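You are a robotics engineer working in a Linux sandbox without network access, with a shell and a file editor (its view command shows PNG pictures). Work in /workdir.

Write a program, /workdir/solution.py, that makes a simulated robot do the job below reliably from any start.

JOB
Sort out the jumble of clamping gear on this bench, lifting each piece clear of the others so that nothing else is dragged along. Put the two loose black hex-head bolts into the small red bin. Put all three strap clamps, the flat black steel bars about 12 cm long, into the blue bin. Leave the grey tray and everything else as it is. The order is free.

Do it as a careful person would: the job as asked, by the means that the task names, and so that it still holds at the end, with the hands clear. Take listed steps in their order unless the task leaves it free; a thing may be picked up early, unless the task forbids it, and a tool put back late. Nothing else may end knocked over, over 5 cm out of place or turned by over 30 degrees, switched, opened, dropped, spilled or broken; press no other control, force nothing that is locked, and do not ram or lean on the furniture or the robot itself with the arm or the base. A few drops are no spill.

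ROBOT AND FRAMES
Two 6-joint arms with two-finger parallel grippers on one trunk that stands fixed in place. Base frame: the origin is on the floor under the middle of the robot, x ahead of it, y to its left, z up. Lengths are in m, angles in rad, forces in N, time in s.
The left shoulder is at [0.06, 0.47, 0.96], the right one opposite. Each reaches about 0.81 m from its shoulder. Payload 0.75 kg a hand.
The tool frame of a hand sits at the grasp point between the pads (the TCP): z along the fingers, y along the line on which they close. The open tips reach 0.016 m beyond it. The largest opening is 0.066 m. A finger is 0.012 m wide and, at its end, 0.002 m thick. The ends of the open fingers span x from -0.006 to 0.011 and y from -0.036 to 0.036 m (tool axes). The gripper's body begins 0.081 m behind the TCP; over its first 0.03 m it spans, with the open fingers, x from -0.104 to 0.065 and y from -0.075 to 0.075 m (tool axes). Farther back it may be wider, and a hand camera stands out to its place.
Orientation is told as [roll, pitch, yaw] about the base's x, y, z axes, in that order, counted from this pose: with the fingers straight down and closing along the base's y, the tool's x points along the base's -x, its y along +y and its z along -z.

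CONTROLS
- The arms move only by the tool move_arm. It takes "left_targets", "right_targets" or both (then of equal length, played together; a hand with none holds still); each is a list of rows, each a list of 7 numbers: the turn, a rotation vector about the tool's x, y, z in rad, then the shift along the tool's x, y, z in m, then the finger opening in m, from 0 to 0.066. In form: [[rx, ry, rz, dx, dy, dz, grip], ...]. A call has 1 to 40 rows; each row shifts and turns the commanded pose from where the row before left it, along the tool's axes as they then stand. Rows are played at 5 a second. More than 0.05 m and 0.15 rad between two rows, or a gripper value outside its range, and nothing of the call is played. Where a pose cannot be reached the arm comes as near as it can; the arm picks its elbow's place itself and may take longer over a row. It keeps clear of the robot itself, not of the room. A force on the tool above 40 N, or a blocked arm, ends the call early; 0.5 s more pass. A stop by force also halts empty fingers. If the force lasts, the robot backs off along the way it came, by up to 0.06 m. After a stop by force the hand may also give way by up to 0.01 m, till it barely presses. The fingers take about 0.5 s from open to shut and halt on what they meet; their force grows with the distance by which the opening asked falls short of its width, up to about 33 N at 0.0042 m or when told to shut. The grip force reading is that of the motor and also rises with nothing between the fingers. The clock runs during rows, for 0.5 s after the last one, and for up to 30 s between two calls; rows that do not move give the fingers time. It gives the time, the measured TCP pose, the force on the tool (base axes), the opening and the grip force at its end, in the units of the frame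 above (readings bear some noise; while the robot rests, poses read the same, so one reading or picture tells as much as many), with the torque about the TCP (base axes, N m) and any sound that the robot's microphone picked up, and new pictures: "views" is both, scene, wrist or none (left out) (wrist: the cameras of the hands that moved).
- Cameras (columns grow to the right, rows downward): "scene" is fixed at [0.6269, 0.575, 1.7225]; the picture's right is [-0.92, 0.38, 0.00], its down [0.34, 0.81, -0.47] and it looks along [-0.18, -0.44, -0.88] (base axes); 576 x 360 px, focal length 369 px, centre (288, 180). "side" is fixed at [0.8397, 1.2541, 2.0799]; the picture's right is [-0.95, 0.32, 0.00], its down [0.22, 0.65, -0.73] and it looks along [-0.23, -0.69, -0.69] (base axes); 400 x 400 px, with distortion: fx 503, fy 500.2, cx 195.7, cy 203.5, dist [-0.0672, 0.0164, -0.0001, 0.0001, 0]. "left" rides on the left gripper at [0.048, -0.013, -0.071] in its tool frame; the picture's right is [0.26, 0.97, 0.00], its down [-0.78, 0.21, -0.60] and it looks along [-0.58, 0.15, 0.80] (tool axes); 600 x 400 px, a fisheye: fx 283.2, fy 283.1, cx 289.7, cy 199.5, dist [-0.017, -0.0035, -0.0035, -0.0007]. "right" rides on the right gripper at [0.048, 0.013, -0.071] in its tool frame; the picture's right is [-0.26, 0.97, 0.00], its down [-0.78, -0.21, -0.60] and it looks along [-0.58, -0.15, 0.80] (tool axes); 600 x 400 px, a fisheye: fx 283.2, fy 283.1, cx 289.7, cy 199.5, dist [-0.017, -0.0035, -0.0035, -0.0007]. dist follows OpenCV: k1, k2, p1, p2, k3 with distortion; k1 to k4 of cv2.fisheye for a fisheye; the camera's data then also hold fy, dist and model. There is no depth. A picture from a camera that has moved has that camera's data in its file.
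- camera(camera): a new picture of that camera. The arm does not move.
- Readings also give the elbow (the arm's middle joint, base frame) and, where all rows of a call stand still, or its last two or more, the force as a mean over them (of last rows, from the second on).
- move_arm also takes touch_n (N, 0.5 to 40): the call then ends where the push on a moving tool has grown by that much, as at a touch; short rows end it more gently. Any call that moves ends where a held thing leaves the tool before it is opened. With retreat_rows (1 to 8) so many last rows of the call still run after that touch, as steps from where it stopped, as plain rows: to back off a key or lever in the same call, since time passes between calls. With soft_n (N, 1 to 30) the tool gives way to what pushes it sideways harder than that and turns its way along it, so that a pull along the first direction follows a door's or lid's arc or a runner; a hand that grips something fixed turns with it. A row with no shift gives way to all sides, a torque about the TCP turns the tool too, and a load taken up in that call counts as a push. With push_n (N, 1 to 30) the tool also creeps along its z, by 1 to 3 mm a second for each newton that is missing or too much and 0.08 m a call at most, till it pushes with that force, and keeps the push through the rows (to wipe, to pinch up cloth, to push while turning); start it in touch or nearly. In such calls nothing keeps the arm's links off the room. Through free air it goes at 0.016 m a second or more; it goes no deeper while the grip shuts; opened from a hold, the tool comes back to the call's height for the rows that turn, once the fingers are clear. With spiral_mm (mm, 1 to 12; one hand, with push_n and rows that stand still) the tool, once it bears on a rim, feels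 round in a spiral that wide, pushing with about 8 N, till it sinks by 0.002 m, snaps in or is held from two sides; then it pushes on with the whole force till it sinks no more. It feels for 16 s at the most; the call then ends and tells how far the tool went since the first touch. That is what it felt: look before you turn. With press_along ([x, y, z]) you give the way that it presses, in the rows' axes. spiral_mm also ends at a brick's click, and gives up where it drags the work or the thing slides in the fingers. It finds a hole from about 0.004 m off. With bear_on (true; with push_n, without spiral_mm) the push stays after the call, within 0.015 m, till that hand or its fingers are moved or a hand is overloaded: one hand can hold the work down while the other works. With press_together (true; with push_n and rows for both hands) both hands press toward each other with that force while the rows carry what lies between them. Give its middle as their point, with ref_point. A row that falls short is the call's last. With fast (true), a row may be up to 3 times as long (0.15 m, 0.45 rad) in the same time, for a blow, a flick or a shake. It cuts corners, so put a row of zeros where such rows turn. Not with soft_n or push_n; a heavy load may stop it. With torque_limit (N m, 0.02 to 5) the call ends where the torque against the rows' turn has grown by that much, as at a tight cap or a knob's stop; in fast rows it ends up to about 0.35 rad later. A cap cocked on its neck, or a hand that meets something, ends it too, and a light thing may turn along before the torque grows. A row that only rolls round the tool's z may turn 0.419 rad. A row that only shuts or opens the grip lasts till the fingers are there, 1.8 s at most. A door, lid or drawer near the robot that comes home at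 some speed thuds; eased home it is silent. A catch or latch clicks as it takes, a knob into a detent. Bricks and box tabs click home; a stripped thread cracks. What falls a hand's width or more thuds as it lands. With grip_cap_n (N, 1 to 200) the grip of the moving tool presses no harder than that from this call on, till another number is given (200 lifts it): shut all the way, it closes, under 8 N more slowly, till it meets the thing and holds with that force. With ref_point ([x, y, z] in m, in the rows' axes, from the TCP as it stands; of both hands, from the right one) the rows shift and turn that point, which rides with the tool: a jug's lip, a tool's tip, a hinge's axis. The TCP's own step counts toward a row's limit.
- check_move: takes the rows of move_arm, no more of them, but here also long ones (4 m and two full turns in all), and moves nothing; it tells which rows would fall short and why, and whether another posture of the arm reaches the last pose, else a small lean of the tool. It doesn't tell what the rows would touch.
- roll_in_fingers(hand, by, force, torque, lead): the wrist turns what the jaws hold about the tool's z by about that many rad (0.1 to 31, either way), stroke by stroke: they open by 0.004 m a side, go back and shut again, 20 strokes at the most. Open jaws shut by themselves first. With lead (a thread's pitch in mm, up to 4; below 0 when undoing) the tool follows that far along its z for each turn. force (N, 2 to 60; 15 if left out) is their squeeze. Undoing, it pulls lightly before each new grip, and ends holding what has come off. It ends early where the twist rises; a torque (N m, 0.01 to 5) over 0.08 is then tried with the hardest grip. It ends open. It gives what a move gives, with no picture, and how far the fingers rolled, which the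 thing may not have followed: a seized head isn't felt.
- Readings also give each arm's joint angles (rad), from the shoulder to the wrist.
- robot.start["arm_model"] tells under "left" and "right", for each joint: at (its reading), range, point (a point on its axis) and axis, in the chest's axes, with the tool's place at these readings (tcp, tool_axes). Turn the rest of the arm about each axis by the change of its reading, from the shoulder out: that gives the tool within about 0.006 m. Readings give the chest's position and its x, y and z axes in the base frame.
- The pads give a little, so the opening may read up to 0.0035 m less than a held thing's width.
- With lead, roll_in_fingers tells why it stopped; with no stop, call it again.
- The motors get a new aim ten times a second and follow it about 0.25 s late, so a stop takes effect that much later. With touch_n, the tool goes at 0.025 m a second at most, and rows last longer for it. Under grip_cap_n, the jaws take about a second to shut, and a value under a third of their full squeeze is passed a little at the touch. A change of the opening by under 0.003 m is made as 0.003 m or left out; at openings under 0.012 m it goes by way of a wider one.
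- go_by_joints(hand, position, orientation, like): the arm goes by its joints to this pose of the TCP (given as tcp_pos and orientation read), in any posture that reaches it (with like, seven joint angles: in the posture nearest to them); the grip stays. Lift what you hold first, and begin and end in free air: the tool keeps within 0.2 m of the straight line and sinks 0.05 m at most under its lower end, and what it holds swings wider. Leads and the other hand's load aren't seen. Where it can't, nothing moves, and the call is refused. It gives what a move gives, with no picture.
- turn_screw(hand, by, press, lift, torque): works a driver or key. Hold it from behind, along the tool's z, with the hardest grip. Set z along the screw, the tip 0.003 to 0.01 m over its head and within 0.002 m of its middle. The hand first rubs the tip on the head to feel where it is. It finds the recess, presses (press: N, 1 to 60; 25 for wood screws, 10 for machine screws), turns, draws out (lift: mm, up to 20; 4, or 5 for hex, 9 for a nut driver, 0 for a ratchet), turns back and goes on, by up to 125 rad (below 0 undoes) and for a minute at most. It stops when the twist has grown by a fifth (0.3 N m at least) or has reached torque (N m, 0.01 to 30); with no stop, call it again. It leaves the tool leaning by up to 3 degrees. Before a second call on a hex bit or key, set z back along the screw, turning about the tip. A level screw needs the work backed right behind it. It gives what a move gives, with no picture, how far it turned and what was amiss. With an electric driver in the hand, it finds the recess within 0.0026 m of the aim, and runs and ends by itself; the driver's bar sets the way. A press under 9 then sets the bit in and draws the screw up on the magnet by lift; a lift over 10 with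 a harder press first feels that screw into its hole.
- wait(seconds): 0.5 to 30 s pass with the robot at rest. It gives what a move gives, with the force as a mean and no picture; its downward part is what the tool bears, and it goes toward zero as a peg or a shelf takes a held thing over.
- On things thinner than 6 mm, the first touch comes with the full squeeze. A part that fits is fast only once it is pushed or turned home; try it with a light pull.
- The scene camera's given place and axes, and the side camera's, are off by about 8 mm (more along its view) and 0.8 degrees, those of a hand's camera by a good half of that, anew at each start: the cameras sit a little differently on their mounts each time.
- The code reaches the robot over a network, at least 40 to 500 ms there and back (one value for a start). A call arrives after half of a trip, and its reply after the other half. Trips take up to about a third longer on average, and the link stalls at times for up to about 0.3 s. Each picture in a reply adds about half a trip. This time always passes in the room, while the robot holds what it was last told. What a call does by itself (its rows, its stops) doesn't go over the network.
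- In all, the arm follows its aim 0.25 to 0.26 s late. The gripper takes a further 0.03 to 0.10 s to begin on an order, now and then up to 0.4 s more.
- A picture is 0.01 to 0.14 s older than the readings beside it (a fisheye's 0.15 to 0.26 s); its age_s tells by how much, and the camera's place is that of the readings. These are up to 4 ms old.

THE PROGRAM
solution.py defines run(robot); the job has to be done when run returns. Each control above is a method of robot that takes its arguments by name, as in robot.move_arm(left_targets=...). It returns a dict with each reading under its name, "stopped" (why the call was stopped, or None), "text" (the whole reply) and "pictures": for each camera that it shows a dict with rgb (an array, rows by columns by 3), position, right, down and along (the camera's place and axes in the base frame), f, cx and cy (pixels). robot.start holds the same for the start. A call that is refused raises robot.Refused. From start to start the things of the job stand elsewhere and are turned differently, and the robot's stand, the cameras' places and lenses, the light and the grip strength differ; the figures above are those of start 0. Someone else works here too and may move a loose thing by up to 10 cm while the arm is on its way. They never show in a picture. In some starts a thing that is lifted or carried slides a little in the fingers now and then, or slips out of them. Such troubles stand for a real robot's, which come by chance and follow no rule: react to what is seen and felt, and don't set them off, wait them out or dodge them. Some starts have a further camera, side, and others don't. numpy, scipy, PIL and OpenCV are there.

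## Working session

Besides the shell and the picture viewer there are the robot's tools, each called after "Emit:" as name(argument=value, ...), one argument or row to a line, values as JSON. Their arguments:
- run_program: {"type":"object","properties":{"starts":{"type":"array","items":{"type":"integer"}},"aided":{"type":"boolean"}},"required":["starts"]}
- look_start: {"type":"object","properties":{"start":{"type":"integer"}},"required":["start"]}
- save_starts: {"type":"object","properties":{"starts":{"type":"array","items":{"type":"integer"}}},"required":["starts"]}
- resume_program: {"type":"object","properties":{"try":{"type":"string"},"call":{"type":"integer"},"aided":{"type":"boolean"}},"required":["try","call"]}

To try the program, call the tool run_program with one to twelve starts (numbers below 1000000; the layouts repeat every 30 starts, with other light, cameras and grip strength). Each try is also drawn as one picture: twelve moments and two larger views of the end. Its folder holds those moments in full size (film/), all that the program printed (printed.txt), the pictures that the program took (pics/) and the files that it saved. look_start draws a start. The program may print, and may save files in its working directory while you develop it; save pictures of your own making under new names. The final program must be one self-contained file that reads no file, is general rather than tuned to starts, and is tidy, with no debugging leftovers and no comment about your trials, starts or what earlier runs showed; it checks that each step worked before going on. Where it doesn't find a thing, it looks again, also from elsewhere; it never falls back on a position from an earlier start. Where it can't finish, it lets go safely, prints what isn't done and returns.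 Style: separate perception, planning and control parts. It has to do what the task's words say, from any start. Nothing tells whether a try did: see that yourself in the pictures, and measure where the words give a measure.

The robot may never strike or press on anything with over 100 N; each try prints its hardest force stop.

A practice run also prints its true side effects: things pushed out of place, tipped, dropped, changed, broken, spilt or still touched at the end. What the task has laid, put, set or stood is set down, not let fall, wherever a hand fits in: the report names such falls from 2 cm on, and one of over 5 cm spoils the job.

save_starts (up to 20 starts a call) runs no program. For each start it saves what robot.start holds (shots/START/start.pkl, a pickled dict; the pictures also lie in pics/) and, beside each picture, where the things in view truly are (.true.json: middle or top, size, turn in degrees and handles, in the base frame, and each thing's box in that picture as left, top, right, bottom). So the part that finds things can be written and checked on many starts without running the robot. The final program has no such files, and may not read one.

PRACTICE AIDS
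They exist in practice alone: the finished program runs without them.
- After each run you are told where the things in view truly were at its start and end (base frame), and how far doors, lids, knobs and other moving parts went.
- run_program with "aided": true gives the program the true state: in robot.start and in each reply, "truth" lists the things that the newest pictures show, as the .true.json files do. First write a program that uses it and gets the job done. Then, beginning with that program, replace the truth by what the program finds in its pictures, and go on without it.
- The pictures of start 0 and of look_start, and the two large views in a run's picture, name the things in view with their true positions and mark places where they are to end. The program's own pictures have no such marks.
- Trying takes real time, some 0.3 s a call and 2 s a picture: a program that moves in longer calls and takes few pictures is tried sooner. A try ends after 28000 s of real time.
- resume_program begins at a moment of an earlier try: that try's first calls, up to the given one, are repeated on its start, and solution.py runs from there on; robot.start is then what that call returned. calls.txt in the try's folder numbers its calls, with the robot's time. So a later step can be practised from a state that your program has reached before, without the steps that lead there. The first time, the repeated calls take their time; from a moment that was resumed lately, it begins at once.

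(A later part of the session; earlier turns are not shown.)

```bash
cd /workdir && cat src/50_scene.py
```

```text
# --------------------------------------------------------------------------------------
# Perception: the scene, kept up to date picture by picture
# --------------------------------------------------------------------------------------

FOUND_SPREADS = {OVERHEAD: level_spread(0.03, 0.05), CONTAINER: level_spread(0.03, 0.1),
                 PIECE: level_spread(0.003, 0.05)}
BORNE_OUT, BELIED = 0.55, 0.38  # a picture's support that confirms a thing's place, or refutes it
PLAINLY_THERE = 0.63  # the score with which one picture is enough to give a thing another place
SLANTS = (0.0, 0.2, -0.2, 0.45, -0.45, 0.68, -0.68)  # of a piece that has one end on something
END_FOR_END = make_pose((CLAMP.low[0] + CLAMP.high[0], 0, 0), about(2, np.pi))


def levelled(pose):
    """The upright pose on the bench under a pose."""
    return make_pose((*pose[:2, 3], BENCH_TOP), about(2, np.arctan2(pose[1, 0], pose[0, 0])))


def settled(shape, pose):
    """The pose in which a piece comes to rest when it is let go just above the floor."""
    lie = max(shape.lies, key=lambda lie: lie[2, :3] @ pose[2, :3])
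    return levelled(pose @ inverse(lie)) @ lie


def facing(pose, other):
    """A container's pose, turned half round if that brings it nearer to another."""
    return pose @ make_pose(axes=about(2, np.pi * (pose[:3, 0] @ other[:3, 0] < 0)))


def spots_in(container, step):
    return spots_around(container.pose, container.shape.half - 0.012, step)


def top_of(thing):
    return carry(thing.pose, thing.shape.corners)[:, 2].max()


def lies_in(thing, container):
    if thing.pose is None or container.pose is None or container.shape.rank != CONTAINER:
        return False
    place = (inverse(container.pose) @ thing.pose)[:3, 3]
    room = (*container.shape.half - WALL, container.shape.height + 0.005)
    return bool((np.abs(place) < room).all())


def is_stowed(piece, container):
    """Whether a piece lies in a container without leaning on its rim."""
    return lies_in(piece, container) and top_of(piece) < top_of(container) + 0.018


class Camera(Thing):
    """A fixed camera with its newest view."""

    def __init__(self, name, picture):
        self.view, self.mount, self.spread = View(picture), np.eye(4), spread_of(0.008, 0.014)
        super().__init__(name, pose=self.view.pose)

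    def take(self, picture):
        self.view = View(picture)
        self.view.pose = self.pose @ self.mount


class HandCamera(Camera):
    """A camera that rides on a tool. Its pose is the true pose of that tool."""

    def __init__(self, side, picture, reading, width):
        super().__init__(side, picture)
        self.mount = find_mount(self.view, inverse(reading) @ self.view.pose, width)
        self.pose, self.reading, self.spread = reading, reading, spread_of(0.006, 0.05)
        self.view.pose = reading @ self.mount
        self.hide(finger_shape(width), np.eye(4))

    @property
    def offset(self):
        """The twist from the tool's reading to its true pose."""
        return twist_between(self.reading, self.pose)

    def hide(self, shape, pose):
        covered = self.view.cover(shape.solids, inverse(self.mount) @ pose, 4)
        self.view.clear = self.view.clear & ~covered

    def advance(self, picture, reading, width, load):
        """Takes a new view, and tells how much doubt the way to it has added."""
        shift, angle = gap_between(self.reading, reading)
        travel = min(shift + 0.1 * angle, 0.3)
        self.pose, self.reading = nudged(reading, self.offset), reading
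        self.view = View(picture)
        self.hide(finger_shape(width), np.eye(4))
        if load:
            self.view.pose = self.mount
            load.pose = find_in_fingers(self.view, load.shape, load.pose, -self.pose[2, :3])
            self.hide(load.shape, load.pose)
        self.view.pose = self.pose @ self.mount
        return spread_of(0.001 + 0.01 * travel, 0.005 + 0.06 * travel)


class Scene:
    """What is on the bench. A thing whose place is not known has no pose."""

    def __init__(self, cameras):
        self.beam, self.tray = Thing("tapping arm", BEAM), Thing("tray", TRAY)
        self.blue_bin, self.red_bin = Thing("blue bin", BLUE_BIN), Thing("red bin", RED_BIN)
        self.clamps = [Thing("strap clamp", CLAMP) for _ in range(3)]
        self.bolts = [Thing("bolt", BOLT) for _ in range(2)]
        self.containers = [self.tray, self.blue_bin, self.red_bin]
        self.fixtures, self.pieces = [self.beam] + self.containers, self.clamps + self.bolts
        self.cameras, self.recent = cameras, []
        self.estimate = Estimate(cameras + self.fixtures + self.pieces)
        for camera in cameras:
            self.estimate.loosen(camera, camera.spread)

    def known(self, but=None):
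        return [t for t in self.fixtures + self.pieces if t.pose is not None and t is not but]

    def presumed(self, but=None):
        """What is known, and the missing pieces that were last seen in a bin."""
        unseen = [Thing(piece.name, piece.shape, piece.last_seen)
                  for piece in self.pieces if piece.pose is None]
        return self.known(but) + [piece for piece in unseen
                                  if lies_in(piece, self.blue_bin) or lies_in(piece, self.red_bin)]

    def obstacles(self, but=None):
        """What is presumed to be on the bench, and the rest of the tapping arms."""
        return self.presumed(but) + [Thing(self.beam.name, shape, self.beam.pose @ pose)
                                     for shape, pose in BESIDE_BEAM if self.beam.pose is not None]

    def lose(self, thing):
        """Notes that a thing is gone from its place, with all that lay in it."""
        thing.contents = {piece: inverse(thing.pose) @ piece.pose
                          for piece in self.pieces if lies_in(piece, thing)}
        for lost in [thing, *thing.contents]:
            lost.last_seen, lost.pose = lost.pose, None
        self.recent = []

    def place(self, thing, pose):
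        """Notes where a thing has been found, with all that lay in it."""
        pose = facing(pose, thing.last_seen) if thing.contents else pose
        self.estimate.place(thing, pose, FOUND_SPREADS[thing.shape.rank])
        for piece, inside in thing.contents.items():
            self.place(piece, pose @ inside)

    def stir(self, place, distance=0.002):
        """Allows for the things around a place having been nudged about that far by a hand."""
        self.recent = []
        for thing in self.known(self.beam):
            if np.linalg.norm(thing.pose[:3, 3] - place) < 0.17:
                self.estimate.loosen(thing, level_spread(distance, distance / thing.shape.radius))

    def register(self, camera, things):
        """Sets a camera and some things right by the camera's newest view."""
        camera.view.pose = camera.pose @ camera.mount
        outlines = {thing: outline_of(camera.view, thing, self.known()) for thing in things}
        if sum(len(outline.points) for outline in outlines.values()) >= 20:
            guess = self.estimate.aim(camera, outlines.values())
            shown = [thing for thing in things if len(outlines[thing].points)]
            self.estimate.absorb(camera, guess, shown, self.known())

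    def register_afresh(self, saved, things):
        """Sets all cameras right, beginning from the estimate before the things were found."""
        poses = {thing: thing.pose for thing in things if thing.pose is not None}
        self.estimate.restore(saved)
        for thing, pose in poses.items():
            self.place(thing, pose)
        for camera in self.cameras:
            self.register(camera, self.known())
        for camera in self.cameras:
            camera.view.pose = camera.pose @ camera.mount

    def find_fixtures(self):
        """Looks for the missing large things in the newest views of all cameras."""
        saved, self.recent = self.estimate.saved(), [camera.view for camera in self.cameras]
        missing = [thing for thing in self.fixtures if thing.pose is None]
        for thing in missing:
            if thing in self.containers:
                thing.pose = self.vote(thing.shape)
                self.register_afresh(saved, missing)
        for thing in [thing for thing in missing if thing.pose is None] + missing:
            unfound = thing.pose is None
            centre, half = (WORK_AREA, WORK_HALF) if unfound else (thing.pose, (0.1, 0.1))
            search = Search(self.recent, thing.shape, centre[:3, 3], self.known(thing))
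            found = search.candidates(spots_around(centre, half, thing.shape.step))
            found.append((0.38 if unfound else search.judge(thing.pose)[0], thing.pose))
            thing.pose = max(found, key=lambda candidate: candidate[0])[1]
        self.register_afresh(saved, missing)
        self.recent = []

    def vote(self, shape):
        """The pose on which views agree best, although their cameras are not yet set right."""
        spots = spots_around(WORK_AREA, WORK_HALF, shape.step)
        loose = [self.estimate.doubt(camera)[3, 3] > 0.02 ** 2 for camera in self.cameras]
        searches = [Search([camera.view], shape, WORK_AREA[:3, 3], self.known())
                    for camera in self.cameras]
        lists = [search.candidates(spots, tilting) for search, tilting in zip(searches, loose)]

        def alike(a, b):
            twist = twist_between(a, b)
            return np.linalg.norm(twist[:3]) < 0.06 and (twist[5] + 0.25) % np.pi < 0.5

        def votes(pose):
            return sum(max((score ** 4 for score, other in found if alike(pose, other)), default=0)
                       for found in lists)

        tallies = [(votes(pose) + score ** 4 * (0.1 if tilting else 0.5), pose)
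                   for tilting, found in zip(loose, lists) for score, pose in found]
        tally, pose = max(tallies, key=lambda entry: entry[0], default=(0, None))
        return levelled(pose) if tally ** 0.25 > 0.55 else None

    def see(self, camera):
        """Takes in the newest view of a hand's camera, and follows what has been moved."""
        saved = self.estimate.saved()
        self.register(camera, self.known())
        doubted = [thing for thing in self.known(self.beam)
                   if self.support(thing, camera.view) < BORNE_OUT]
        if doubted:
            self.estimate.restore(saved)
            doubted += [piece for piece in self.pieces if any(lies_in(piece, t) for t in doubted)]
            self.register(camera, [thing for thing in self.known() if thing not in doubted])
            for thing in self.known():
                if thing in doubted and thing.pose is not None:
                    self.trace(thing, camera)
        for clamp in self.clamps:
            if clamp.pose is not None and self.support(clamp, camera.view, unseen=0.0):
                self.check_way_round(clamp, camera)
        self.recent = self.recent[-4:] + [camera.view]

    def check_way_round(self, clamp, camera):
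        """Turns a clamp's pose end for end if that fits better. Only a view of its side tells."""
        view, others = camera.view, self.known(clamp)
        if abs(unit(view.pose[:3, 3] - clamp.pose[:3, 3]) @ clamp.pose[:3, 1]) > 0.25:
            share, pose = fit_along(view, CLAMP, clamp.pose @ END_FOR_END, others)
            if share > fit_along(view, CLAMP, clamp.pose, others)[0] + 0.04:
                self.place(clamp, pose)
                self.register(camera, [clamp])

    def support(self, thing, view, unseen=1.0):
        """How well a view bears a thing out, or `unseen` if it shows too little of it to tell."""
        outline = outline_of(view, thing, self.known())
        distance = np.linalg.norm(view.pose[:3, 3] - thing.pose[:3, 3])
        least_share, most_distance = (0.45, 0.28) if thing in self.pieces else (0.25, 0.45)
        if outline.share_in_view < least_share or distance > most_distance:
            return unseen
        return support([outline.match(1.5)], 0.65)

    def trace(self, thing, camera):
        """Looks for a thing around the place where a view fails to show it."""
        view, shape = camera.view, thing.shape
        if self.support(thing, view) < BORNE_OUT:
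            search = Search([view], shape, thing.pose[:3, 3], self.presumed(thing))
            spots = spots_around(levelled(thing.pose), (0.12, 0.12), shape.step)
            for container in self.containers:
                if shape.rank == PIECE and lies_in(thing, container):
                    spots = spots_in(container, shape.step)
            found = search.candidates(spots, shape.rank == CONTAINER)
            merits = [score + 0.08 * within(pose, thing.pose, 0.02, 0.3) for score, pose in found]
            score, pose = found[np.argmax(merits)] if found else (0, None)
            moved = (max(merits, default=0) > PLAINLY_THERE
                     and score > search.judge(thing.pose)[0] + 0.1)
            if moved or self.support(thing, view) < BELIED:
                self.lose(thing)
            if moved and (shape.rank == PIECE or score > 0.7):
                self.place(thing, pose if shape.rank == PIECE else levelled(pose))
        if thing.pose is not None:
            self.register(camera, [thing])

    def areas_around(self, lead):
        """Spots where a piece may lie, area by area from a place on, and whether each has walls."""
        def remoteness(area):
            spots, walled = area
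            return np.linalg.norm(spots - lead, axis=1).min() - 0.015 * walled

        lead = np.r_[lead[:2], BENCH_TOP]
        areas = [(spots_in(t, BOLT.step), True) for t in self.containers if t.pose is not None]
        for centre in lead + box((0, -0.2, 0.2), (0, -0.2, 0.2), [0]):
            if (np.abs(centre - WORK_AREA[:3, 3])[:2] < WORK_HALF).all():
                areas.append((spots_around(make_pose(centre), (0.11, 0.11), BOLT.step), False))
        return sorted(areas, key=remoteness)

    def find_pieces(self, camera, spots, least, tilting):
        """Looks for the missing pieces in the recent views, taking the clearest first.

        Once the newest view belies what has been found, the older ones no longer count.
        """
        views = self.recent[::-1]
        for slant in SLANTS if tilting else SLANTS[:1]:
            for _ in self.pieces:
                missing = {piece.shape: piece for piece in self.pieces if piece.pose is None}
                found = [(0, None, None)]
                for shape, piece in missing.items():
                    search = Search(views, shape, spots.mean(0), self.known())
                    found += [(*entry, piece) for entry in search.candidates(spots, tilting, slant)]
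                score, pose, piece = max(found, key=lambda entry: entry[0])
                if score < least:
                    break
                self.place(piece, pose)
                self.trace(piece, camera)
                if piece.pose is None:
                    views = [camera.view]
```

```bash
cd /workdir && cat src/80_worker.py src/90_job.py
```

```text
# --------------------------------------------------------------------------------------
# The steps of one arm
# --------------------------------------------------------------------------------------

class Worker:
    """One arm with its camera. A step that does not work raises a Setback.

    way_out holds the postures by which the hand came down among the things, lowest first.
    """

    def __init__(self, hand, camera, scene):
        self.hand, self.arm, self.camera, self.scene = hand, hand.arm, camera, scene
        self.parked, self.way_out = hand.joints[UPPER] < 0, []

    @property
    def is_folded(self):
        """Whether the arm still rests with its elbow behind its shoulder."""
        return self.parked and self.hand.joints[UPPER] < 0

    def take_picture(self):
        hand, camera = self.hand, self.camera
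        doubt = camera.advance(hand.picture(), hand.reading, hand.width, hand.load)
        self.scene.estimate.loosen(camera, doubt)

    def look(self):
        self.take_picture()
        self.scene.see(self.camera)
        self.arm.offset = self.camera.offset

    def watch(self, thing, expected):
        self.look()
        if thing.pose is None or not within(thing.pose, expected, 0.008, 0.12):
            raise Setback(f"the {thing.name} is not where it was seen before")

    def travel(self, joints):
        cost, route = plan_route(self.arm, self.hand.joints, joints, FULL_OPENING,
                                 self.scene.obstacles(), detours=200)
        if cost > HOPELESS:
            raise Setback("the hand's way is not free")
        self.parked, self.way_out, self.hand.opening = False, [], FULL_OPENING
        self.hand.follow(route)

    def face(self, spots, earlier):
        """Brings the camera to see the spots from a new place, and tells whether there is one."""
        obstacles = self.scene.obstacles()
        joints = plan_look(self.arm, self.hand.joints, self.camera, spots, obstacles, earlier)
        if joints is not None:
            earlier.append((self.arm.tool_pose(joints) @ self.camera.mount)[:3, 3])
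            self.travel(joints)
        return joints is not None

    def unfold(self):
        self.parked = False
        self.hand.follow(plan_unfold(self.arm, self.hand.joints, self.scene.obstacles()))
        self.park()

    def park(self):
        if not self.parked:
            self.travel(plan_park(self.arm, self.scene.obstacles()))
            self.parked = True

    def least_upper(self):
        load = self.hand.load
        return least_upper_for(load.shape, self.hand.joints) if load else -np.inf

    def over(self, pose, opening):
        return over(self.arm, pose, opening, self.scene.obstacles())

    def rise(self, heights, pose, may_touch=False):
        """Moves through heights above a pose, and tells by how much it misses the last."""
        path = plumb_path(self.arm, pose, heights, self.least_upper())
        return self.hand.follow(path, GENTLE, may_touch)

    def take(self, piece, grasp):
        """Comes down on a piece, looking twice on the way, and shuts the fingers on it."""
        hand, planned_for = self.hand, piece.pose
        self.travel(self.over(piece.pose @ grasp.pose, grasp.opening)[-1])
        self.watch(piece, planned_for)
        pose, hand.opening = piece.pose @ grasp.pose, grasp.opening
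        self.way_out = self.over(pose, grasp.opening)
        hover = top_of(piece) + 0.015 - lowest(pose, hand_points(grasp.opening))
        hand.follow(way_in(self.arm, piece, grasp, [hover]), GENTLE)
        self.watch(piece, planned_for)
        way = way_in(self.arm, piece, grasp, np.linspace(hover - 0.008, 0, 3))
        miss = hand.follow(way, GENTLE, may_touch=True)
        if miss[2] > (grasp.depth if grasp.ease_out else 0.007):
            raise Setback(f"the fingers did not get down beside the {piece.name}")
        self.scene.lose(piece)
        if not self.shut(grasp):
            raise Setback(f"the fingers did not shut on the {piece.name} alone")
        piece.last_seen = None
        held = shifted(grasp.load.pose, -miss @ hand.pose[:3, :3] * (1, 0, 1))
        hand.load = Load(piece, held, grasp.load.lie)
        self.scene.stir(hand.pose[:3, 3])

    def shut(self, grasp):
        """Shuts the fingers, and tells whether what they hold is as wide as the piece.

        While a shallow grasp also catches the rim beside the piece, it is made a little higher.
        """
        hand, pose, tolerance = self.hand, self.hand.pose, max(0.0018, 0.075 * grasp.width)
        hand.grip(0.0)
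        for height in (0.002, 0.004, 0.006, 0.008):
            if grasp.ease_out and hand.width > grasp.width + tolerance:
                hand.grip(grasp.opening)
                self.rise([height], pose, may_touch=True)
                hand.grip(0.0)
        return abs(hand.width - grasp.width) <= tolerance

    def lift(self):
        hand = self.hand
        hand.follow(plan_lift(self.arm, hand.pose, hand.load, self.scene.obstacles()), GENTLE)

    def feel_down(self, pose):
        """Lowers the load through a pose until it rests, and tells how far above that pose it does.

        It rests when the tool lags more and more. The higher it is, the more lag that takes.
        """
        load, lags = self.hand.load, []
        clearance = lowest(pose @ load.pose, load.shape.corners) - BENCH_TOP - FLOOR
        for height in np.arange(0.003, -0.03 - clearance, -0.004):
            lags.append(self.rise([height], pose, may_touch=True)[2])
            if lags[-1] > max(0.0045 + 0.2 * max(clearance + height - 0.003, 0), min(lags) + 0.004):
                break
        self.rise([0.0], self.hand.pose, may_touch=True)
        return self.hand.pose[2, 3] - pose[2, 3]

    def let_go(self):
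        hand, load = self.hand, self.hand.load
        self.scene.stir(hand.pose[:3, 3])
        self.scene.place(load.piece, settled(load.shape, hand.pose @ load.pose))
        hand.load = None
        self.get_clear()

    def ease_out(self, distance):
        """Sets the load down a little farther from the wall beside it."""
        hand = self.hand
        pose = shifted(hand.pose, distance * unit(hand.pose[:3, 1] * (1, 1, 0)))
        self.rise([0.008], hand.pose)
        self.rise([0.008], pose)
        self.way_out = self.over(pose, hand.width)[:7]
        self.feel_down(pose)
        self.let_go()

    def approach(self, target, to_follow):
        """Carries the load over a container, looking on the way, and gives the way down into it."""
        hand, arm = self.hand, self.arm
        for _ in range(7):
            self.look()
            if target.pose is None:
                raise Setback(f"the {target.name} is not where it was seen before")
            plan = plan_carry(arm, hand.joints, hand.load, hand.width, target,
                              self.scene.obstacles(), to_follow, detours=60)
            if plan is None:
                break
            if within(hand.pose, arm.tool_pose(plan.way_down[0]), 0.015, 0.15):
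                return plan.way_down
            self.way_out = []
            hand.follow(up_to_rim(arm, plan.route, hand.load, target))
        raise Setback(f"there is no way into the {target.name}")

    def deliver(self, target, to_follow):
        """Sets the load down in a container, leaving room for so many more, and looks at it."""
        hand, way = self.hand, self.approach(target, to_follow)
        self.way_out = way[::-1]
        if (hand.follow(way[:-1], GENTLE)[2] > 0.02
                or self.feel_down(self.arm.tool_pose(way[-1])) > 0.025):
            raise Setback(f"the way down into the {target.name} is blocked")
        self.let_go()
        hand.grip(FULL_OPENING)
        self.look()

    def check_on(self, piece):
        """Makes sure that a piece lies as it was set down. If no view shows that, it is missing."""
        scene, viewpoints = self.scene, []
        while piece.pose is not None and scene.support(piece, self.camera.view, 0.0) < BORNE_OUT:
            corners = carry(piece.pose, piece.shape.corners)
            if len(viewpoints) < 2 and self.face(corners, viewpoints):
                self.look()
            else:
                scene.lose(piece)

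    def put_down_here(self):
        self.way_out = [self.hand.joints]
        self.feel_down(self.hand.pose)
        self.let_go()

    def get_clear(self):
        """Takes the hand back up from among the things, with nothing in it but its load."""
        hand, arm = self.hand, self.arm
        if hand.load and hand.is_empty:
            hand.load.piece.last_seen, hand.load = hand.pose @ hand.load.pose, None
        if not hand.load and hand.opening == 0:
            hand.grip(hand.width + RELEASE_PLAY)
        higher = [joints for joints in self.way_out
                  if arm.tool_pose(joints)[2, 3] > hand.pose[2, 3] + 0.008]
        if higher:
            path = arm.with_upper_arm(np.array(higher), self.least_upper())
            hand.follow([hand.joints, *path[arm.leeway(path) > -0.02]], 2 * GENTLE)
        self.way_out = []
# --------------------------------------------------------------------------------------
# The job
# --------------------------------------------------------------------------------------

MOST_STEPS = 120
MOST_SURVEYS = 6
MOST_PICKS = 8  # of one piece
MOST_DELIVERIES = 6  # after one pick


class Job:
    """Chooses what to do next. Each kind of step tells whether there was anything for it to do."""

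    def __init__(self, robot):
        self.robot, pictures = robot, robot.start["pictures"]
        hands = [Hand(robot, side) for side in ("left", "right")]
        eyes = [HandCamera(hand.side, pictures[hand.side], hand.reading, hand.width)
                for hand in hands]
        self.fixed_cameras = [Camera(name, pictures[name])
                              for name in ("scene", "side") if name in pictures]
        self.scene = scene = Scene(self.fixed_cameras + eyes)
        self.workers = [Worker(hand, eye, scene) for hand, eye in zip(hands, eyes)]
        self.active, self.set_back = self.workers[0], False
        self.targets = (dict.fromkeys(scene.clamps, scene.blue_bin)
                        | dict.fromkeys(scene.bolts, scene.red_bin))
        self.picks, self.searches = collections.Counter(), collections.Counter()
        self.failed = {piece: [] for piece in scene.pieces}
        self.surveys, self.viewpoints, self.deliveries, self.delivered = 0, [], 0, set()

    def undone(self):
        return [piece for piece, target in self.targets.items() if not is_stowed(piece, target)]

    def to_follow(self, piece):
        return sum(other.shape is piece.shape and other is not piece for other in self.undone())

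    def workers_near(self, place):
        """Both arms, with the nearer one first. The one at work has a head start."""
        return sorted(self.workers, key=lambda worker: (np.linalg.norm(worker.arm.shoulder - place)
                                                        - 0.15 * (worker is self.active)))

    def call_out(self, worker):
        """Gives the room over the bench to one arm."""
        for other in self.workers:
            if other is not worker:
                other.park()
        self.active = worker
        return worker

    def find_fixtures(self):
        self.scene.find_fixtures()
        for worker in self.workers:
            worker.arm.offset = worker.camera.offset

    def unfold(self):
        """Brings out an arm that is folded back, once it is known where the chucks hang."""
        for worker in self.workers:
            if worker.is_folded and self.scene.beam.pose is not None:
                self.call_out(worker).unfold()
                return True
        return False

    def survey(self):
        """Looks for missing large things with all cameras, then again from other places."""
        if all(thing.pose is not None for thing in self.scene.fixtures):
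            self.surveys = 0
            return False
        if self.surveys >= (1 if self.active.hand.load else MOST_SURVEYS):
            return False
        self.surveys += 1
        if self.surveys == 2:
            self.call_out(self.active).park()
        elif self.surveys > 2:
            worker = self.call_out(self.workers[self.surveys % 2])
            half = shifted(WORK_AREA, (0, np.copysign(0.25, worker.arm.shoulder[1]), 0))
            worker.face(spots_around(half, (0.25, 0.25), 0.08), self.viewpoints)
        for camera in self.fixed_cameras:
            camera.take(self.robot.camera(camera=camera.name)["pictures"][camera.name])
        for worker in self.workers:
            worker.take_picture()
        self.find_fixtures()
        return True

    def seek(self, thorough):
        """Looks for a missing piece: at first near where it should be, and later all around."""
        for piece in self.scene.pieces:
            lead = self.scene.tray.pose if piece.last_seen is None else piece.last_seen
            if piece.pose is None and lead is not None and self.searches[piece] <= thorough:
                self.searches[piece] += 1
                areas = self.scene.areas_around(lead[:3, 3])
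                everywhere = thorough and piece not in self.delivered
                for spots, walled in areas if everywhere else areas[:2]:
                    if self.search_area(piece, spots, 0.5 if walled else 0.56):
                        self.searches[piece] = 0
                        break
                return True
        return False

    def search_area(self, piece, spots, least_score):
        """Looks at an area from several places, and tells whether the piece was found."""
        near, other = self.workers_near(spots.mean(0))
        if np.linalg.norm(other.arm.shoulder - spots.mean(0)) > 0.7:
            other = near
        viewpoints = []
        for worker in (near, near, near, other):
            if self.call_out(worker).face(spots[::len(spots) // 40], viewpoints):
                worker.look()
                if len(viewpoints) > 1:
                    tilting = len(viewpoints) > 2
                    self.scene.find_pieces(worker.camera, spots, least_score, tilting)
            if piece.pose is not None:
                return True
        return False

    def choose(self):
        """The piece to take next, with its arm and grasp: high ones first, then far ones."""
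        pieces = [piece for piece in self.undone() if piece.pose is not None
                  and self.targets[piece].pose is not None and self.picks[piece] < MOST_PICKS]
        for choice, layer in itertools.product((0, 1), from_the_top(pieces)):
            options = []
            for piece in layer:
                target, obstacles = self.targets[piece], self.scene.obstacles(piece)
                worker = self.workers_near(target.pose[:3, 3])[choice]
                grasp = plan_grasp(worker.arm, worker.hand.joints, piece, target, obstacles,
                                   self.to_follow(piece), self.failed[piece])
                if grasp:
                    reach = np.linalg.norm(piece.pose[:3, 3] - worker.arm.shoulder)
                    order = (max(grasp.cost, TIGHT), bool(grasp.ease_out),
                             -reach if piece.shape.heavy else grasp.cost)
                    options.append((order, worker, piece, grasp))
            if options:
                return min(options, key=lambda option: option[0])[1:]
        return None

    def pick(self):
        if not (chosen := self.choose()):
            return False
        worker, piece, grasp = chosen
        self.picks[piece] += 1
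        self.deliveries = 0
        self.delivered.discard(piece)
        self.failed[piece].append(grasp)
        self.call_out(worker).take(piece, grasp)
        self.failed[piece].clear()
        if grasp.ease_out and self.picks[piece] <= MOST_PICKS // 2:
            worker.ease_out(grasp.ease_out)
        else:
            worker.lift()
        return True

    def unload(self):
        """Brings the held piece into its bin; failing that, back into the tray or just down."""
        worker, load = self.active, self.active.hand.load
        if not load:
            return False
        self.deliveries += 1
        if self.deliveries <= MOST_DELIVERIES:
            worker.deliver(self.targets[load.piece], self.to_follow(load.piece))
            self.delivered.add(load.piece)
            worker.check_on(load.piece)
        elif self.deliveries == MOST_DELIVERIES + 1:
            worker.deliver(self.scene.tray, 0)
        else:
            worker.put_down_here()
        return True

    def recover(self):
        if not self.set_back:
            return False
        self.scene.stir(self.active.hand.pose[:3, 3], 0.005)
        self.active.get_clear()
        self.set_back = False
        return True

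    def withdraw(self):
        self.call_out(self.active).park()
        return False

    def repeat(self, steps, most):
        """Again and again, takes the first of the steps that has anything to do."""
        for _ in range(most):
            try:
                if not any(step() for step in steps):
                    return
            except Exception as setback:  # also a refused call, or a fit or plan that broke down
                print(f"{type(setback).__name__}: {setback}")
                self.set_back = True

    def run(self):
        self.find_fixtures()
        self.repeat([self.recover, self.unfold, self.survey, self.unload, lambda: self.seek(False),
                     self.pick, lambda: self.seek(True)], MOST_STEPS)
        self.repeat([self.recover, self.unload, self.withdraw], 3 * MOST_DELIVERIES)
        for piece in self.undone():
            print(f"Not done: a {piece.name} is not seen in the {self.targets[piece].name}.")


def run(robot):
    Job(robot).run()
```

```bash
cd /workdir && cat src/35_search.py src/70_control.py
```

```text
# --------------------------------------------------------------------------------------
# Perception: searching pictures for a shape
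# --------------------------------------------------------------------------------------

WORK_AREA = make_pose((0.53, 0.0, BENCH_TOP))
WORK_HALF = (0.33, 0.55)


def tint_map(view, tint, pixels_per_metre):
    """For each pixel, from 0 to 1, how well its colour suits a shape."""
    tints = view.tints
    vivid = np.maximum(tints["blue"], tints["red"])
    if tint == "steel":
        window = np.ones((int(0.07 * pixels_per_metre) | 1,) * 2, np.uint8)
        darkness = cv2.morphologyEx(tints[tint], cv2.MORPH_TOPHAT, window)
        return darkness * np.clip(6 - 10 * vivid, 0, 2.5)
    if tint == "light":
        lightness = tints[tint] - np.median(tints[tint][view.lens_area])
        return 0.6 + lightness / 0.4 - 5 * (vivid - 0.15).clip(0)
    if tint == "grey":
        window = (int(0.25 * pixels_per_metre) | 1,) * 2
        coolness = np.where(vivid < 0.25, tints["cool"], np.median(tints["cool"]))
        measure = 0.3 + (coolness - cv2.blur(coolness, window)) / 0.06
    else:
        measure = (tints[tint] - 0.3) / 0.28
    return np.clip(measure, 0, 1)


def resting_poses(shape, spots, slant):
    """Every way in which a shape can rest at the spots, in turns that move its ends by a step."""
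    yaws = np.arange(*shape.yaw_range, shape.step / shape.radius)
    places = make_pose(spots[:, None] * (1, 1, 0) + BENCH_TOP * UP, about(2, yaws))
    lies = make_pose(axes=about(1, slant)) @ shape.lies
    lies[:, 2, 3] += lowest(shape.lies, shape.corners) - lowest(lies, shape.corners)
    poses = (places[:, :, None] @ lies).reshape(-1, 4, 4)
    ends = carry(poses, shape.ends)
    return poses[(np.abs(ends[..., :2] - WORK_AREA[:2, 3]) < np.add(WORK_HALF, 0.2)).all((1, 2))]


def spots_around(pose, half, step):
    xs, ys = (np.linspace(-h, h, int(2 * h / step) + 2) for h in half)
    ys, xs, zs = combinations(ys, xs, [0.0])
    return carry(pose, np.c_[xs, ys, zs])


def overlaps(shape, pose, thing):
    """Whether a shape would reach into a thing. Only a piece can lie inside a container."""
    pose = inverse(thing.pose) @ pose
    if shape.rank == PIECE:
        inner = np.linspace(0, shape.corners - 0.004 * np.sign(shape.corners), 25).reshape(-1, 3)
        return thing.shape.distance(carry(pose, inner), 0.001).min() < 0
    return (shape.rank == thing.shape.rank
            and thing.shape.envelope.distance(carry(pose, shape.points)).min() < -0.015)


class Search:
    """Finds the pose at which a shape agrees best with some views, among known things."""

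    def __init__(self, views, shape, near, others):
        self.shape, self.others = shape, others
        covering = [thing for thing in others if thing.shape.rank <= shape.rank]
        self.views = [view.without(covering) for view in views]
        self.scales = [view.focal[0] / np.linalg.norm(view.pose[:3, 3] - near) for view in views]
        self.tints = [tint_map(view, shape.tint, scale) for view, scale in zip(views, self.scales)]
        self.random = np.random.default_rng(0)
        self.order = self.random.permutation(len(shape.points))

    def colour_scores(self, poses):
        points, total, count = carry(poses, self.shape.core), 0.4, 1.0
        for view, tint in zip(self.views, self.tints):
            cells = view.cells(view.pixels(carry(inverse(view.pose), points.reshape(-1, 3))))
            shown = view.clear[cells].reshape(len(poses), -1)
            total += np.clip(tint[cells].reshape(shown.shape), 0, shown).sum(1)
            count += shown.sum(1)
        return total / count

    def outlines(self, view, poses, chosen):
        """Which of the chosen edge points show at each pose, and where in the picture.

        sides tells whether an edge's normal points out of the shape (1), into it (-1) or neither.
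        """
        shape = self.shape
        points, tangents = shape.points[chosen], shape.tangents[chosen]
        eyes = np.einsum("ni,nij->nj", view.pose[:3, 3] - poses[:, :3, 3], poses[:, :3, :3])
        first, second = (eyes @ face[chosen].T > (face[chosen] * points).sum(1)
                         for face in shape.faces)
        kept = (first != second) | (first & shape.sharp[chosen])
        kept &= np.abs(unit(eyes) @ tangents.T) < END_ON
        to_camera = inverse(view.pose) @ poses
        turned = tangents @ to_camera[:, :3, :3].swapaxes(1, 2)
        pixels, normals = view.lines(carry(to_camera, points)[kept], turned[kept])
        sides = ((first * 1.0 - second) * shape.polarity[chosen])[kept]
        return kept, pixels, normals, sides

    def outline_scores(self, poses, tolerance, samples=130):
        """How near edges lie to the outlines, and how well the colour falls off across them."""
        chosen, sums = self.order[:samples], np.zeros((4, 2 * len(poses)))
        groups = 2 * np.arange(len(poses))[:, None] + self.shape.lengthwise[chosen]
        for view, tint, scale in zip(self.views, self.tints, self.scales):
            kept, pixels, normals, sides = self.outlines(view, poses, chosen)
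            gaps, shown = view.edge_gaps(pixels, normals)
            width = max(tolerance * scale, 1.2)
            outward = normals * sides[:, None] * (width + 1.5)
            blurred = cv2.blur(tint, (int(width),) * 2)
            fall = blurred[view.cells(pixels - outward)] - blurred[view.cells(pixels + outward)]
            counts = np.where(shown, 1.0, 0.2)
            terms = (shown * bell(gaps, width), shown * fall.clip(-0.5, 1),
                     counts, counts * sides ** 2)
            sums += [np.bincount(groups[kept], term, sums.shape[1]) for term in terms]
        return (sums[:2] / (sums[2:] + 2)).reshape(2, -1, 2).mean(2)

    def distinct(self, poses, scores, count):
        """The best poses, leaving out those that are much like a better one."""
        order = np.argsort(-scores)[:2500]
        marks, kept = carry(poses[order], np.array([self.shape.low, self.shape.high])), []
        while len(order) and len(kept) < count:
            kept.append(order[0])
            apart = np.abs(marks - marks[0]).max((1, 2)) > 1.2 * self.shape.step
            order, marks = order[apart], marks[apart]
        return poses[kept]

    def has_room(self, poses):
        """For each pose of a piece, whether its middle line runs clear of the other things."""
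        clear, line = np.ones(len(poses), bool), np.linspace(*0.82 * self.shape.ends, 16)
        for other in self.others if self.shape.rank == PIECE else ():
            points = carry(inverse(other.pose) @ poses[clear], line)
            clear[clear] = other.shape.distance(points, 0.003).min(-1) > 0.002
        return clear

    def rough_scores(self, poses, tolerance, samples):
        return np.concatenate([
            self.outline_scores(part, tolerance, samples).sum(0) * (0.4 + self.colour_scores(part))
            * self.has_room(part) for part in np.array_split(poses, len(poses) // 3000 + 1)])

    def narrow_down(self, poses, count, tilting):
        """From poses that lie a step apart to a few that fit closely."""
        colours, step = self.colour_scores(poses), self.shape.step
        poses = poses[np.argsort(-colours)[:(colours > 0.5).sum() + 1]]
        if len(poses) > 8000:
            poses = poses[np.argsort(self.rough_scores(poses, 0.6 * step, 45))[-5000:]]
        angle = 0.8 / self.shape.radius
        scatter = np.array([1, 1, 1, angle, angle, angle] if tilting else [1, 1, 0, 0, 0, angle])
        for share, surplus in ((0.6, 10), (0.35, 4), (0.2, 2), (0.13, 1), (0.1, 1)):
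            scores = self.rough_scores(poses, share * step, int(110 / share))
            best = self.distinct(poses, scores, surplus * count)
            twists = self.random.normal(size=(len(best), 35, 6)) * scatter * 0.7 * share * step
            poses = np.concatenate([best, nudged(best[:, None], twists).reshape(-1, 4, 4)])
        return best

    def judge(self, pose):
        """How well the views bear a pose out, and the largest share of the shape that one shows."""
        outlines = [Outline(view, self.shape, pose, self.others).match(1.5) for view in self.views]
        edges, contrast = self.outline_scores(pose[None], 0.001 + self.shape.play)[:, 0]
        score = 0.5 * support(outlines, 0.3) + 0.25 * edges + 0.25 * contrast
        score *= min(0.4 + self.colour_scores(pose[None])[0], 1)
        return score, max(outline.share_in_view for outline in outlines)

    def candidates(self, spots, tilting=False, slant=0.0):
        """Scores and poses at which the shape may rest near the spots, best first."""
        shape, found = self.shape, []
        spread = (spread_of if tilting else level_spread)(0.004, 0.06)
        reaches = (4, 2.5, 1.5) if all(view.fisheye for view in self.views) else (2.5, 2, 1.5)
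        for pose in self.narrow_down(resting_poses(shape, spots, slant), 8, tilting):
            pose = fit_pose(self.views, shape, pose, spread, self.others, reaches)
            score, share = self.judge(pose)
            if share > 0.35 and not any(overlaps(shape, pose, other) for other in self.others):
                found.append((score, pose))
        return sorted(found, key=lambda candidate: -candidate[0])


def fit_along(view, shape, pose, others):
    """The best fit of a piece slid a little along itself: the share borne out, and the pose."""
    fits = [fit_pose([view], shape, pose @ make_pose((slide, 0, 0)), level_spread(0.004, 0.06),
                     others, (4, 2.5, 1.5)) for slide in np.linspace(-0.008, 0.008, 5)]
    shares = [Outline(view, shape, fit, others).match(1.5).hits().mean() for fit in fits]
    return max(shares), fits[np.argmax(shares)]


def find_in_fingers(view, shape, pose, down):
    """Where a held piece has slid or swung to. All is given in the tool's frame."""
    down, sideways = unit(down * (1, 0, 1)), (0, 1, 0)

    def unlikeliness(poses):
        ways = carry(poses, shape.ends) - carry(pose, shape.ends)
        return 4 * np.linalg.norm(ways, axis=-1).mean(-1) + 20 * (-ways.mean(-2) @ down).clip(0)

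    *slides, swings = combinations(np.linspace(0, 0.018, 10), np.linspace(-0.006, 0.006, 5),
                                   (-0.001, 0, 0.001), np.linspace(-0.5, 0.5, 17))
    pivots = GRIP_POINT + np.transpose(slides) @ [down, np.cross(down, sideways), sideways]
    poses = make_pose(pivots, about(1, swings)) @ make_pose(-GRIP_POINT) @ pose
    scores = Search([view], shape, pose[:3, 3], []).outline_scores(poses, 0.001, 260)[0]
    guesses = [pose, *poses[np.argsort(unlikeliness(poses) - scores)[:40:5]]]
    spread = (0.003, 0.001, 0.003, 0.02, 0.04, 0.02)
    fits = [fit_pose([view], shape, guess, spread, reaches=(4, 2, 1.5)) for guess in guesses]
    supports = [support([Outline(view, shape, fit).match(1.5)], 0.3) for fit in fits]
    return fits[np.argmax(supports - unlikeliness(np.array(fits)))]
# --------------------------------------------------------------------------------------
# Control
# --------------------------------------------------------------------------------------

BRISK, GENTLE = 0.03, 0.007  # the tool's way in one row
JOINT_PACE = np.array([0.045, 0.035, 0.06, 0.1, 0.1, 0.12])
JOINT_STIFFNESS = np.array([np.inf, 265.0, 227.0, 78.0, 37.0, 10.0])
JOINT_FRICTION = np.array([0.0025, 0.01, 0.008, 0.004, 0.005, 0.004])  # as the lag that it causes
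FOLLOW_RATE = 0.6  # the share of the way to its aim that a joint covers in one row
CLAMP_WEIGHT = 6.4
MOST_ROWS = 40
MOST_RESUMPTIONS = 3


class Setback(Exception):
    """A step did not work."""


class ForceStop(Setback):
    """A move was ended by the force on the tool."""


class Hand:
    """Moves one soft arm along paths of joint angles, aiming ahead by what it will lag."""

    def __init__(self, robot, side):
        self.robot, self.side = robot, side
        self.arm, self.motors = ArmModel(robot.start, side), ArmModel(robot.start, side)
        self.opening, self.load = FULL_OPENING, None
        self.take_readings(robot.start)
        self.aim_at_reading()

    @property
    def pose(self):
        return nudged(self.reading, self.arm.offset)

    @property
    def is_empty(self):
        return self.width < 0.008

    def take_readings(self, reply):
        axes = Rotation.from_euler("xyz", reply[self.side + "_orientation"]).as_matrix()
        self.reading = make_pose(reply[self.side + "_tcp_pos"], axes @ FINGERS_DOWN)
        self.joints = self.motors.joints(self.reading)
        self.width = reply[self.side + "_gripper_width"]

    def aim_at_reading(self):
        self.aim, self.heading, self.bias = self.joints, np.zeros(6), np.zeros(6)

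    def picture(self):
        return self.robot.camera(camera=self.side)["pictures"][self.side]

    def lag(self, joints):
        """How far the joints come to rest from their aim, by the way in which each last moved."""
        poses = self.motors.tool_pose(joints + np.vstack([np.zeros(6), 1e-3 * np.eye(6)]))
        falling, rising = -JOINT_FRICTION, JOINT_FRICTION.copy()
        palm = carry(poses[0], -0.1 * UP[None])[0]
        rising[UPPER] = 0.06 * np.linalg.norm((palm - self.motors.shoulder)[:2])
        lag = (falling * (1 + self.heading) + rising * (1 - self.heading)) / 2 + self.bias
        if self.load and self.load.shape.heavy:
            levers = (poses[1:, 2, 3] - poses[0, 2, 3]) / 1e-3
            lag -= 0.6 * CLAMP_WEIGHT * levers / JOINT_STIFFNESS
        return lag

    def paced(self, path, pace):
        """The postures to pass, one a row."""
        path = dense([self.joints, *path])
        ways = np.linalg.norm(np.diff(self.motors.tool_pose(path)[:, :3, 3], axis=0), axis=1)
        spans = np.maximum((np.abs(np.diff(path, axis=0)) / JOINT_PACE).max(1), ways / pace)
        times = np.r_[0, np.cumsum(spans)]
        ticks = np.linspace(0, times[-1], int(times[-1]) + 2)
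        return self.arm.stepped(np.stack([np.interp(ticks, times, angles) for angles in path.T], 1))

    def follow(self, path, pace=BRISK, may_touch=False):
        """Moves along the path and tells by how much the tool misses its end.

        Friction alone can stop a stretched arm by force; it then goes on from where it has got to.
        """
        for resumptions_left in range(MOST_RESUMPTIONS, -1, -1):
            postures = self.paced(path, pace)
            try:
                self.play(self.rows_along(postures))
                break
            except ForceStop:
                if not resumptions_left or self.joints[ELBOW] > STRETCHED:
                    raise
                passed = np.linalg.norm((postures[:-1] - self.joints) / JOINT_PACE, axis=1).argmin()
                path = postures[passed + 1:]
        if not may_touch:
            gain = 0.5 * min(self.joints[ELBOW] / STRETCHED, 1) ** 2
            errors = np.clip(self.joints - postures[-1], -0.02, 0.02)
            self.bias = np.clip(self.bias + gain * errors, -0.05, 0.05)
        return self.reading[:3, 3] - self.motors.tool_pose(postures[-1])[:3, 3]

    def rows_along(self, postures):
        """The rows that lead through the postures; heading is the way each joint last moved."""
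        trailing, rows = self.joints, []
        for before, joints in zip(postures, [*postures[1:], postures[-1]]):
            motion, step = FOLLOW_RATE * (joints - trailing), np.abs(joints - before)
            trailing = trailing + motion
            self.heading = np.clip(self.heading + motion / 8e-4, -1, 1)
            for resting, moving in ((UPPER, ELBOW), (ELBOW, UPPER)):
                if joints[ELBOW] < STRETCHED + 0.1 and step[resting] < 0.03 * step[moving] > 3e-4:
                    self.heading[resting] = 0.3 * self.heading[moving]
                    trailing[resting] = joints[resting]
            aim = joints - self.lag(joints)
            aim[ELBOW] = max(aim[ELBOW], 0.22)
            rows += self.rows_to(aim)
        return rows

    def rows_to(self, aim):
        shift, angle = gap_between(*self.motors.tool_pose(np.array([self.aim, aim])))
        count = int(max(shift / 0.04, angle / 0.14)) + 1
        poses, self.aim = self.motors.tool_pose(np.linspace(self.aim, aim, count + 1)), aim
        steps = inverse(poses[:-1]) @ poses[1:]
        return [np.r_[turn_vector(step[:3, :3]), step[:3, 3]] for step in steps]

    def grip(self, opening):
        self.opening = min(opening, FULL_OPENING)
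        self.play(np.zeros((3, 6)))

    def play(self, rows):
        """Sends rows to the robot, and checks that they were played and the load is still held."""
        rows = [[*map(float, row), float(self.opening)] for row in rows]
        for first in range(0, len(rows), MOST_ROWS):
            reply = self.robot.move_arm(**{self.side + "_targets": rows[first:first + MOST_ROWS]})
            self.take_readings(reply)
            trouble = reply["stopped"] or ("out of reach" in reply["text"] and "out of reach")
            if trouble:
                self.aim_at_reading()
            if self.load and self.is_empty:
                raise Setback(f"the {self.load.piece.name} slipped out")
            if trouble:
                raise (ForceStop if "force" in trouble else Setback)(trouble)
```

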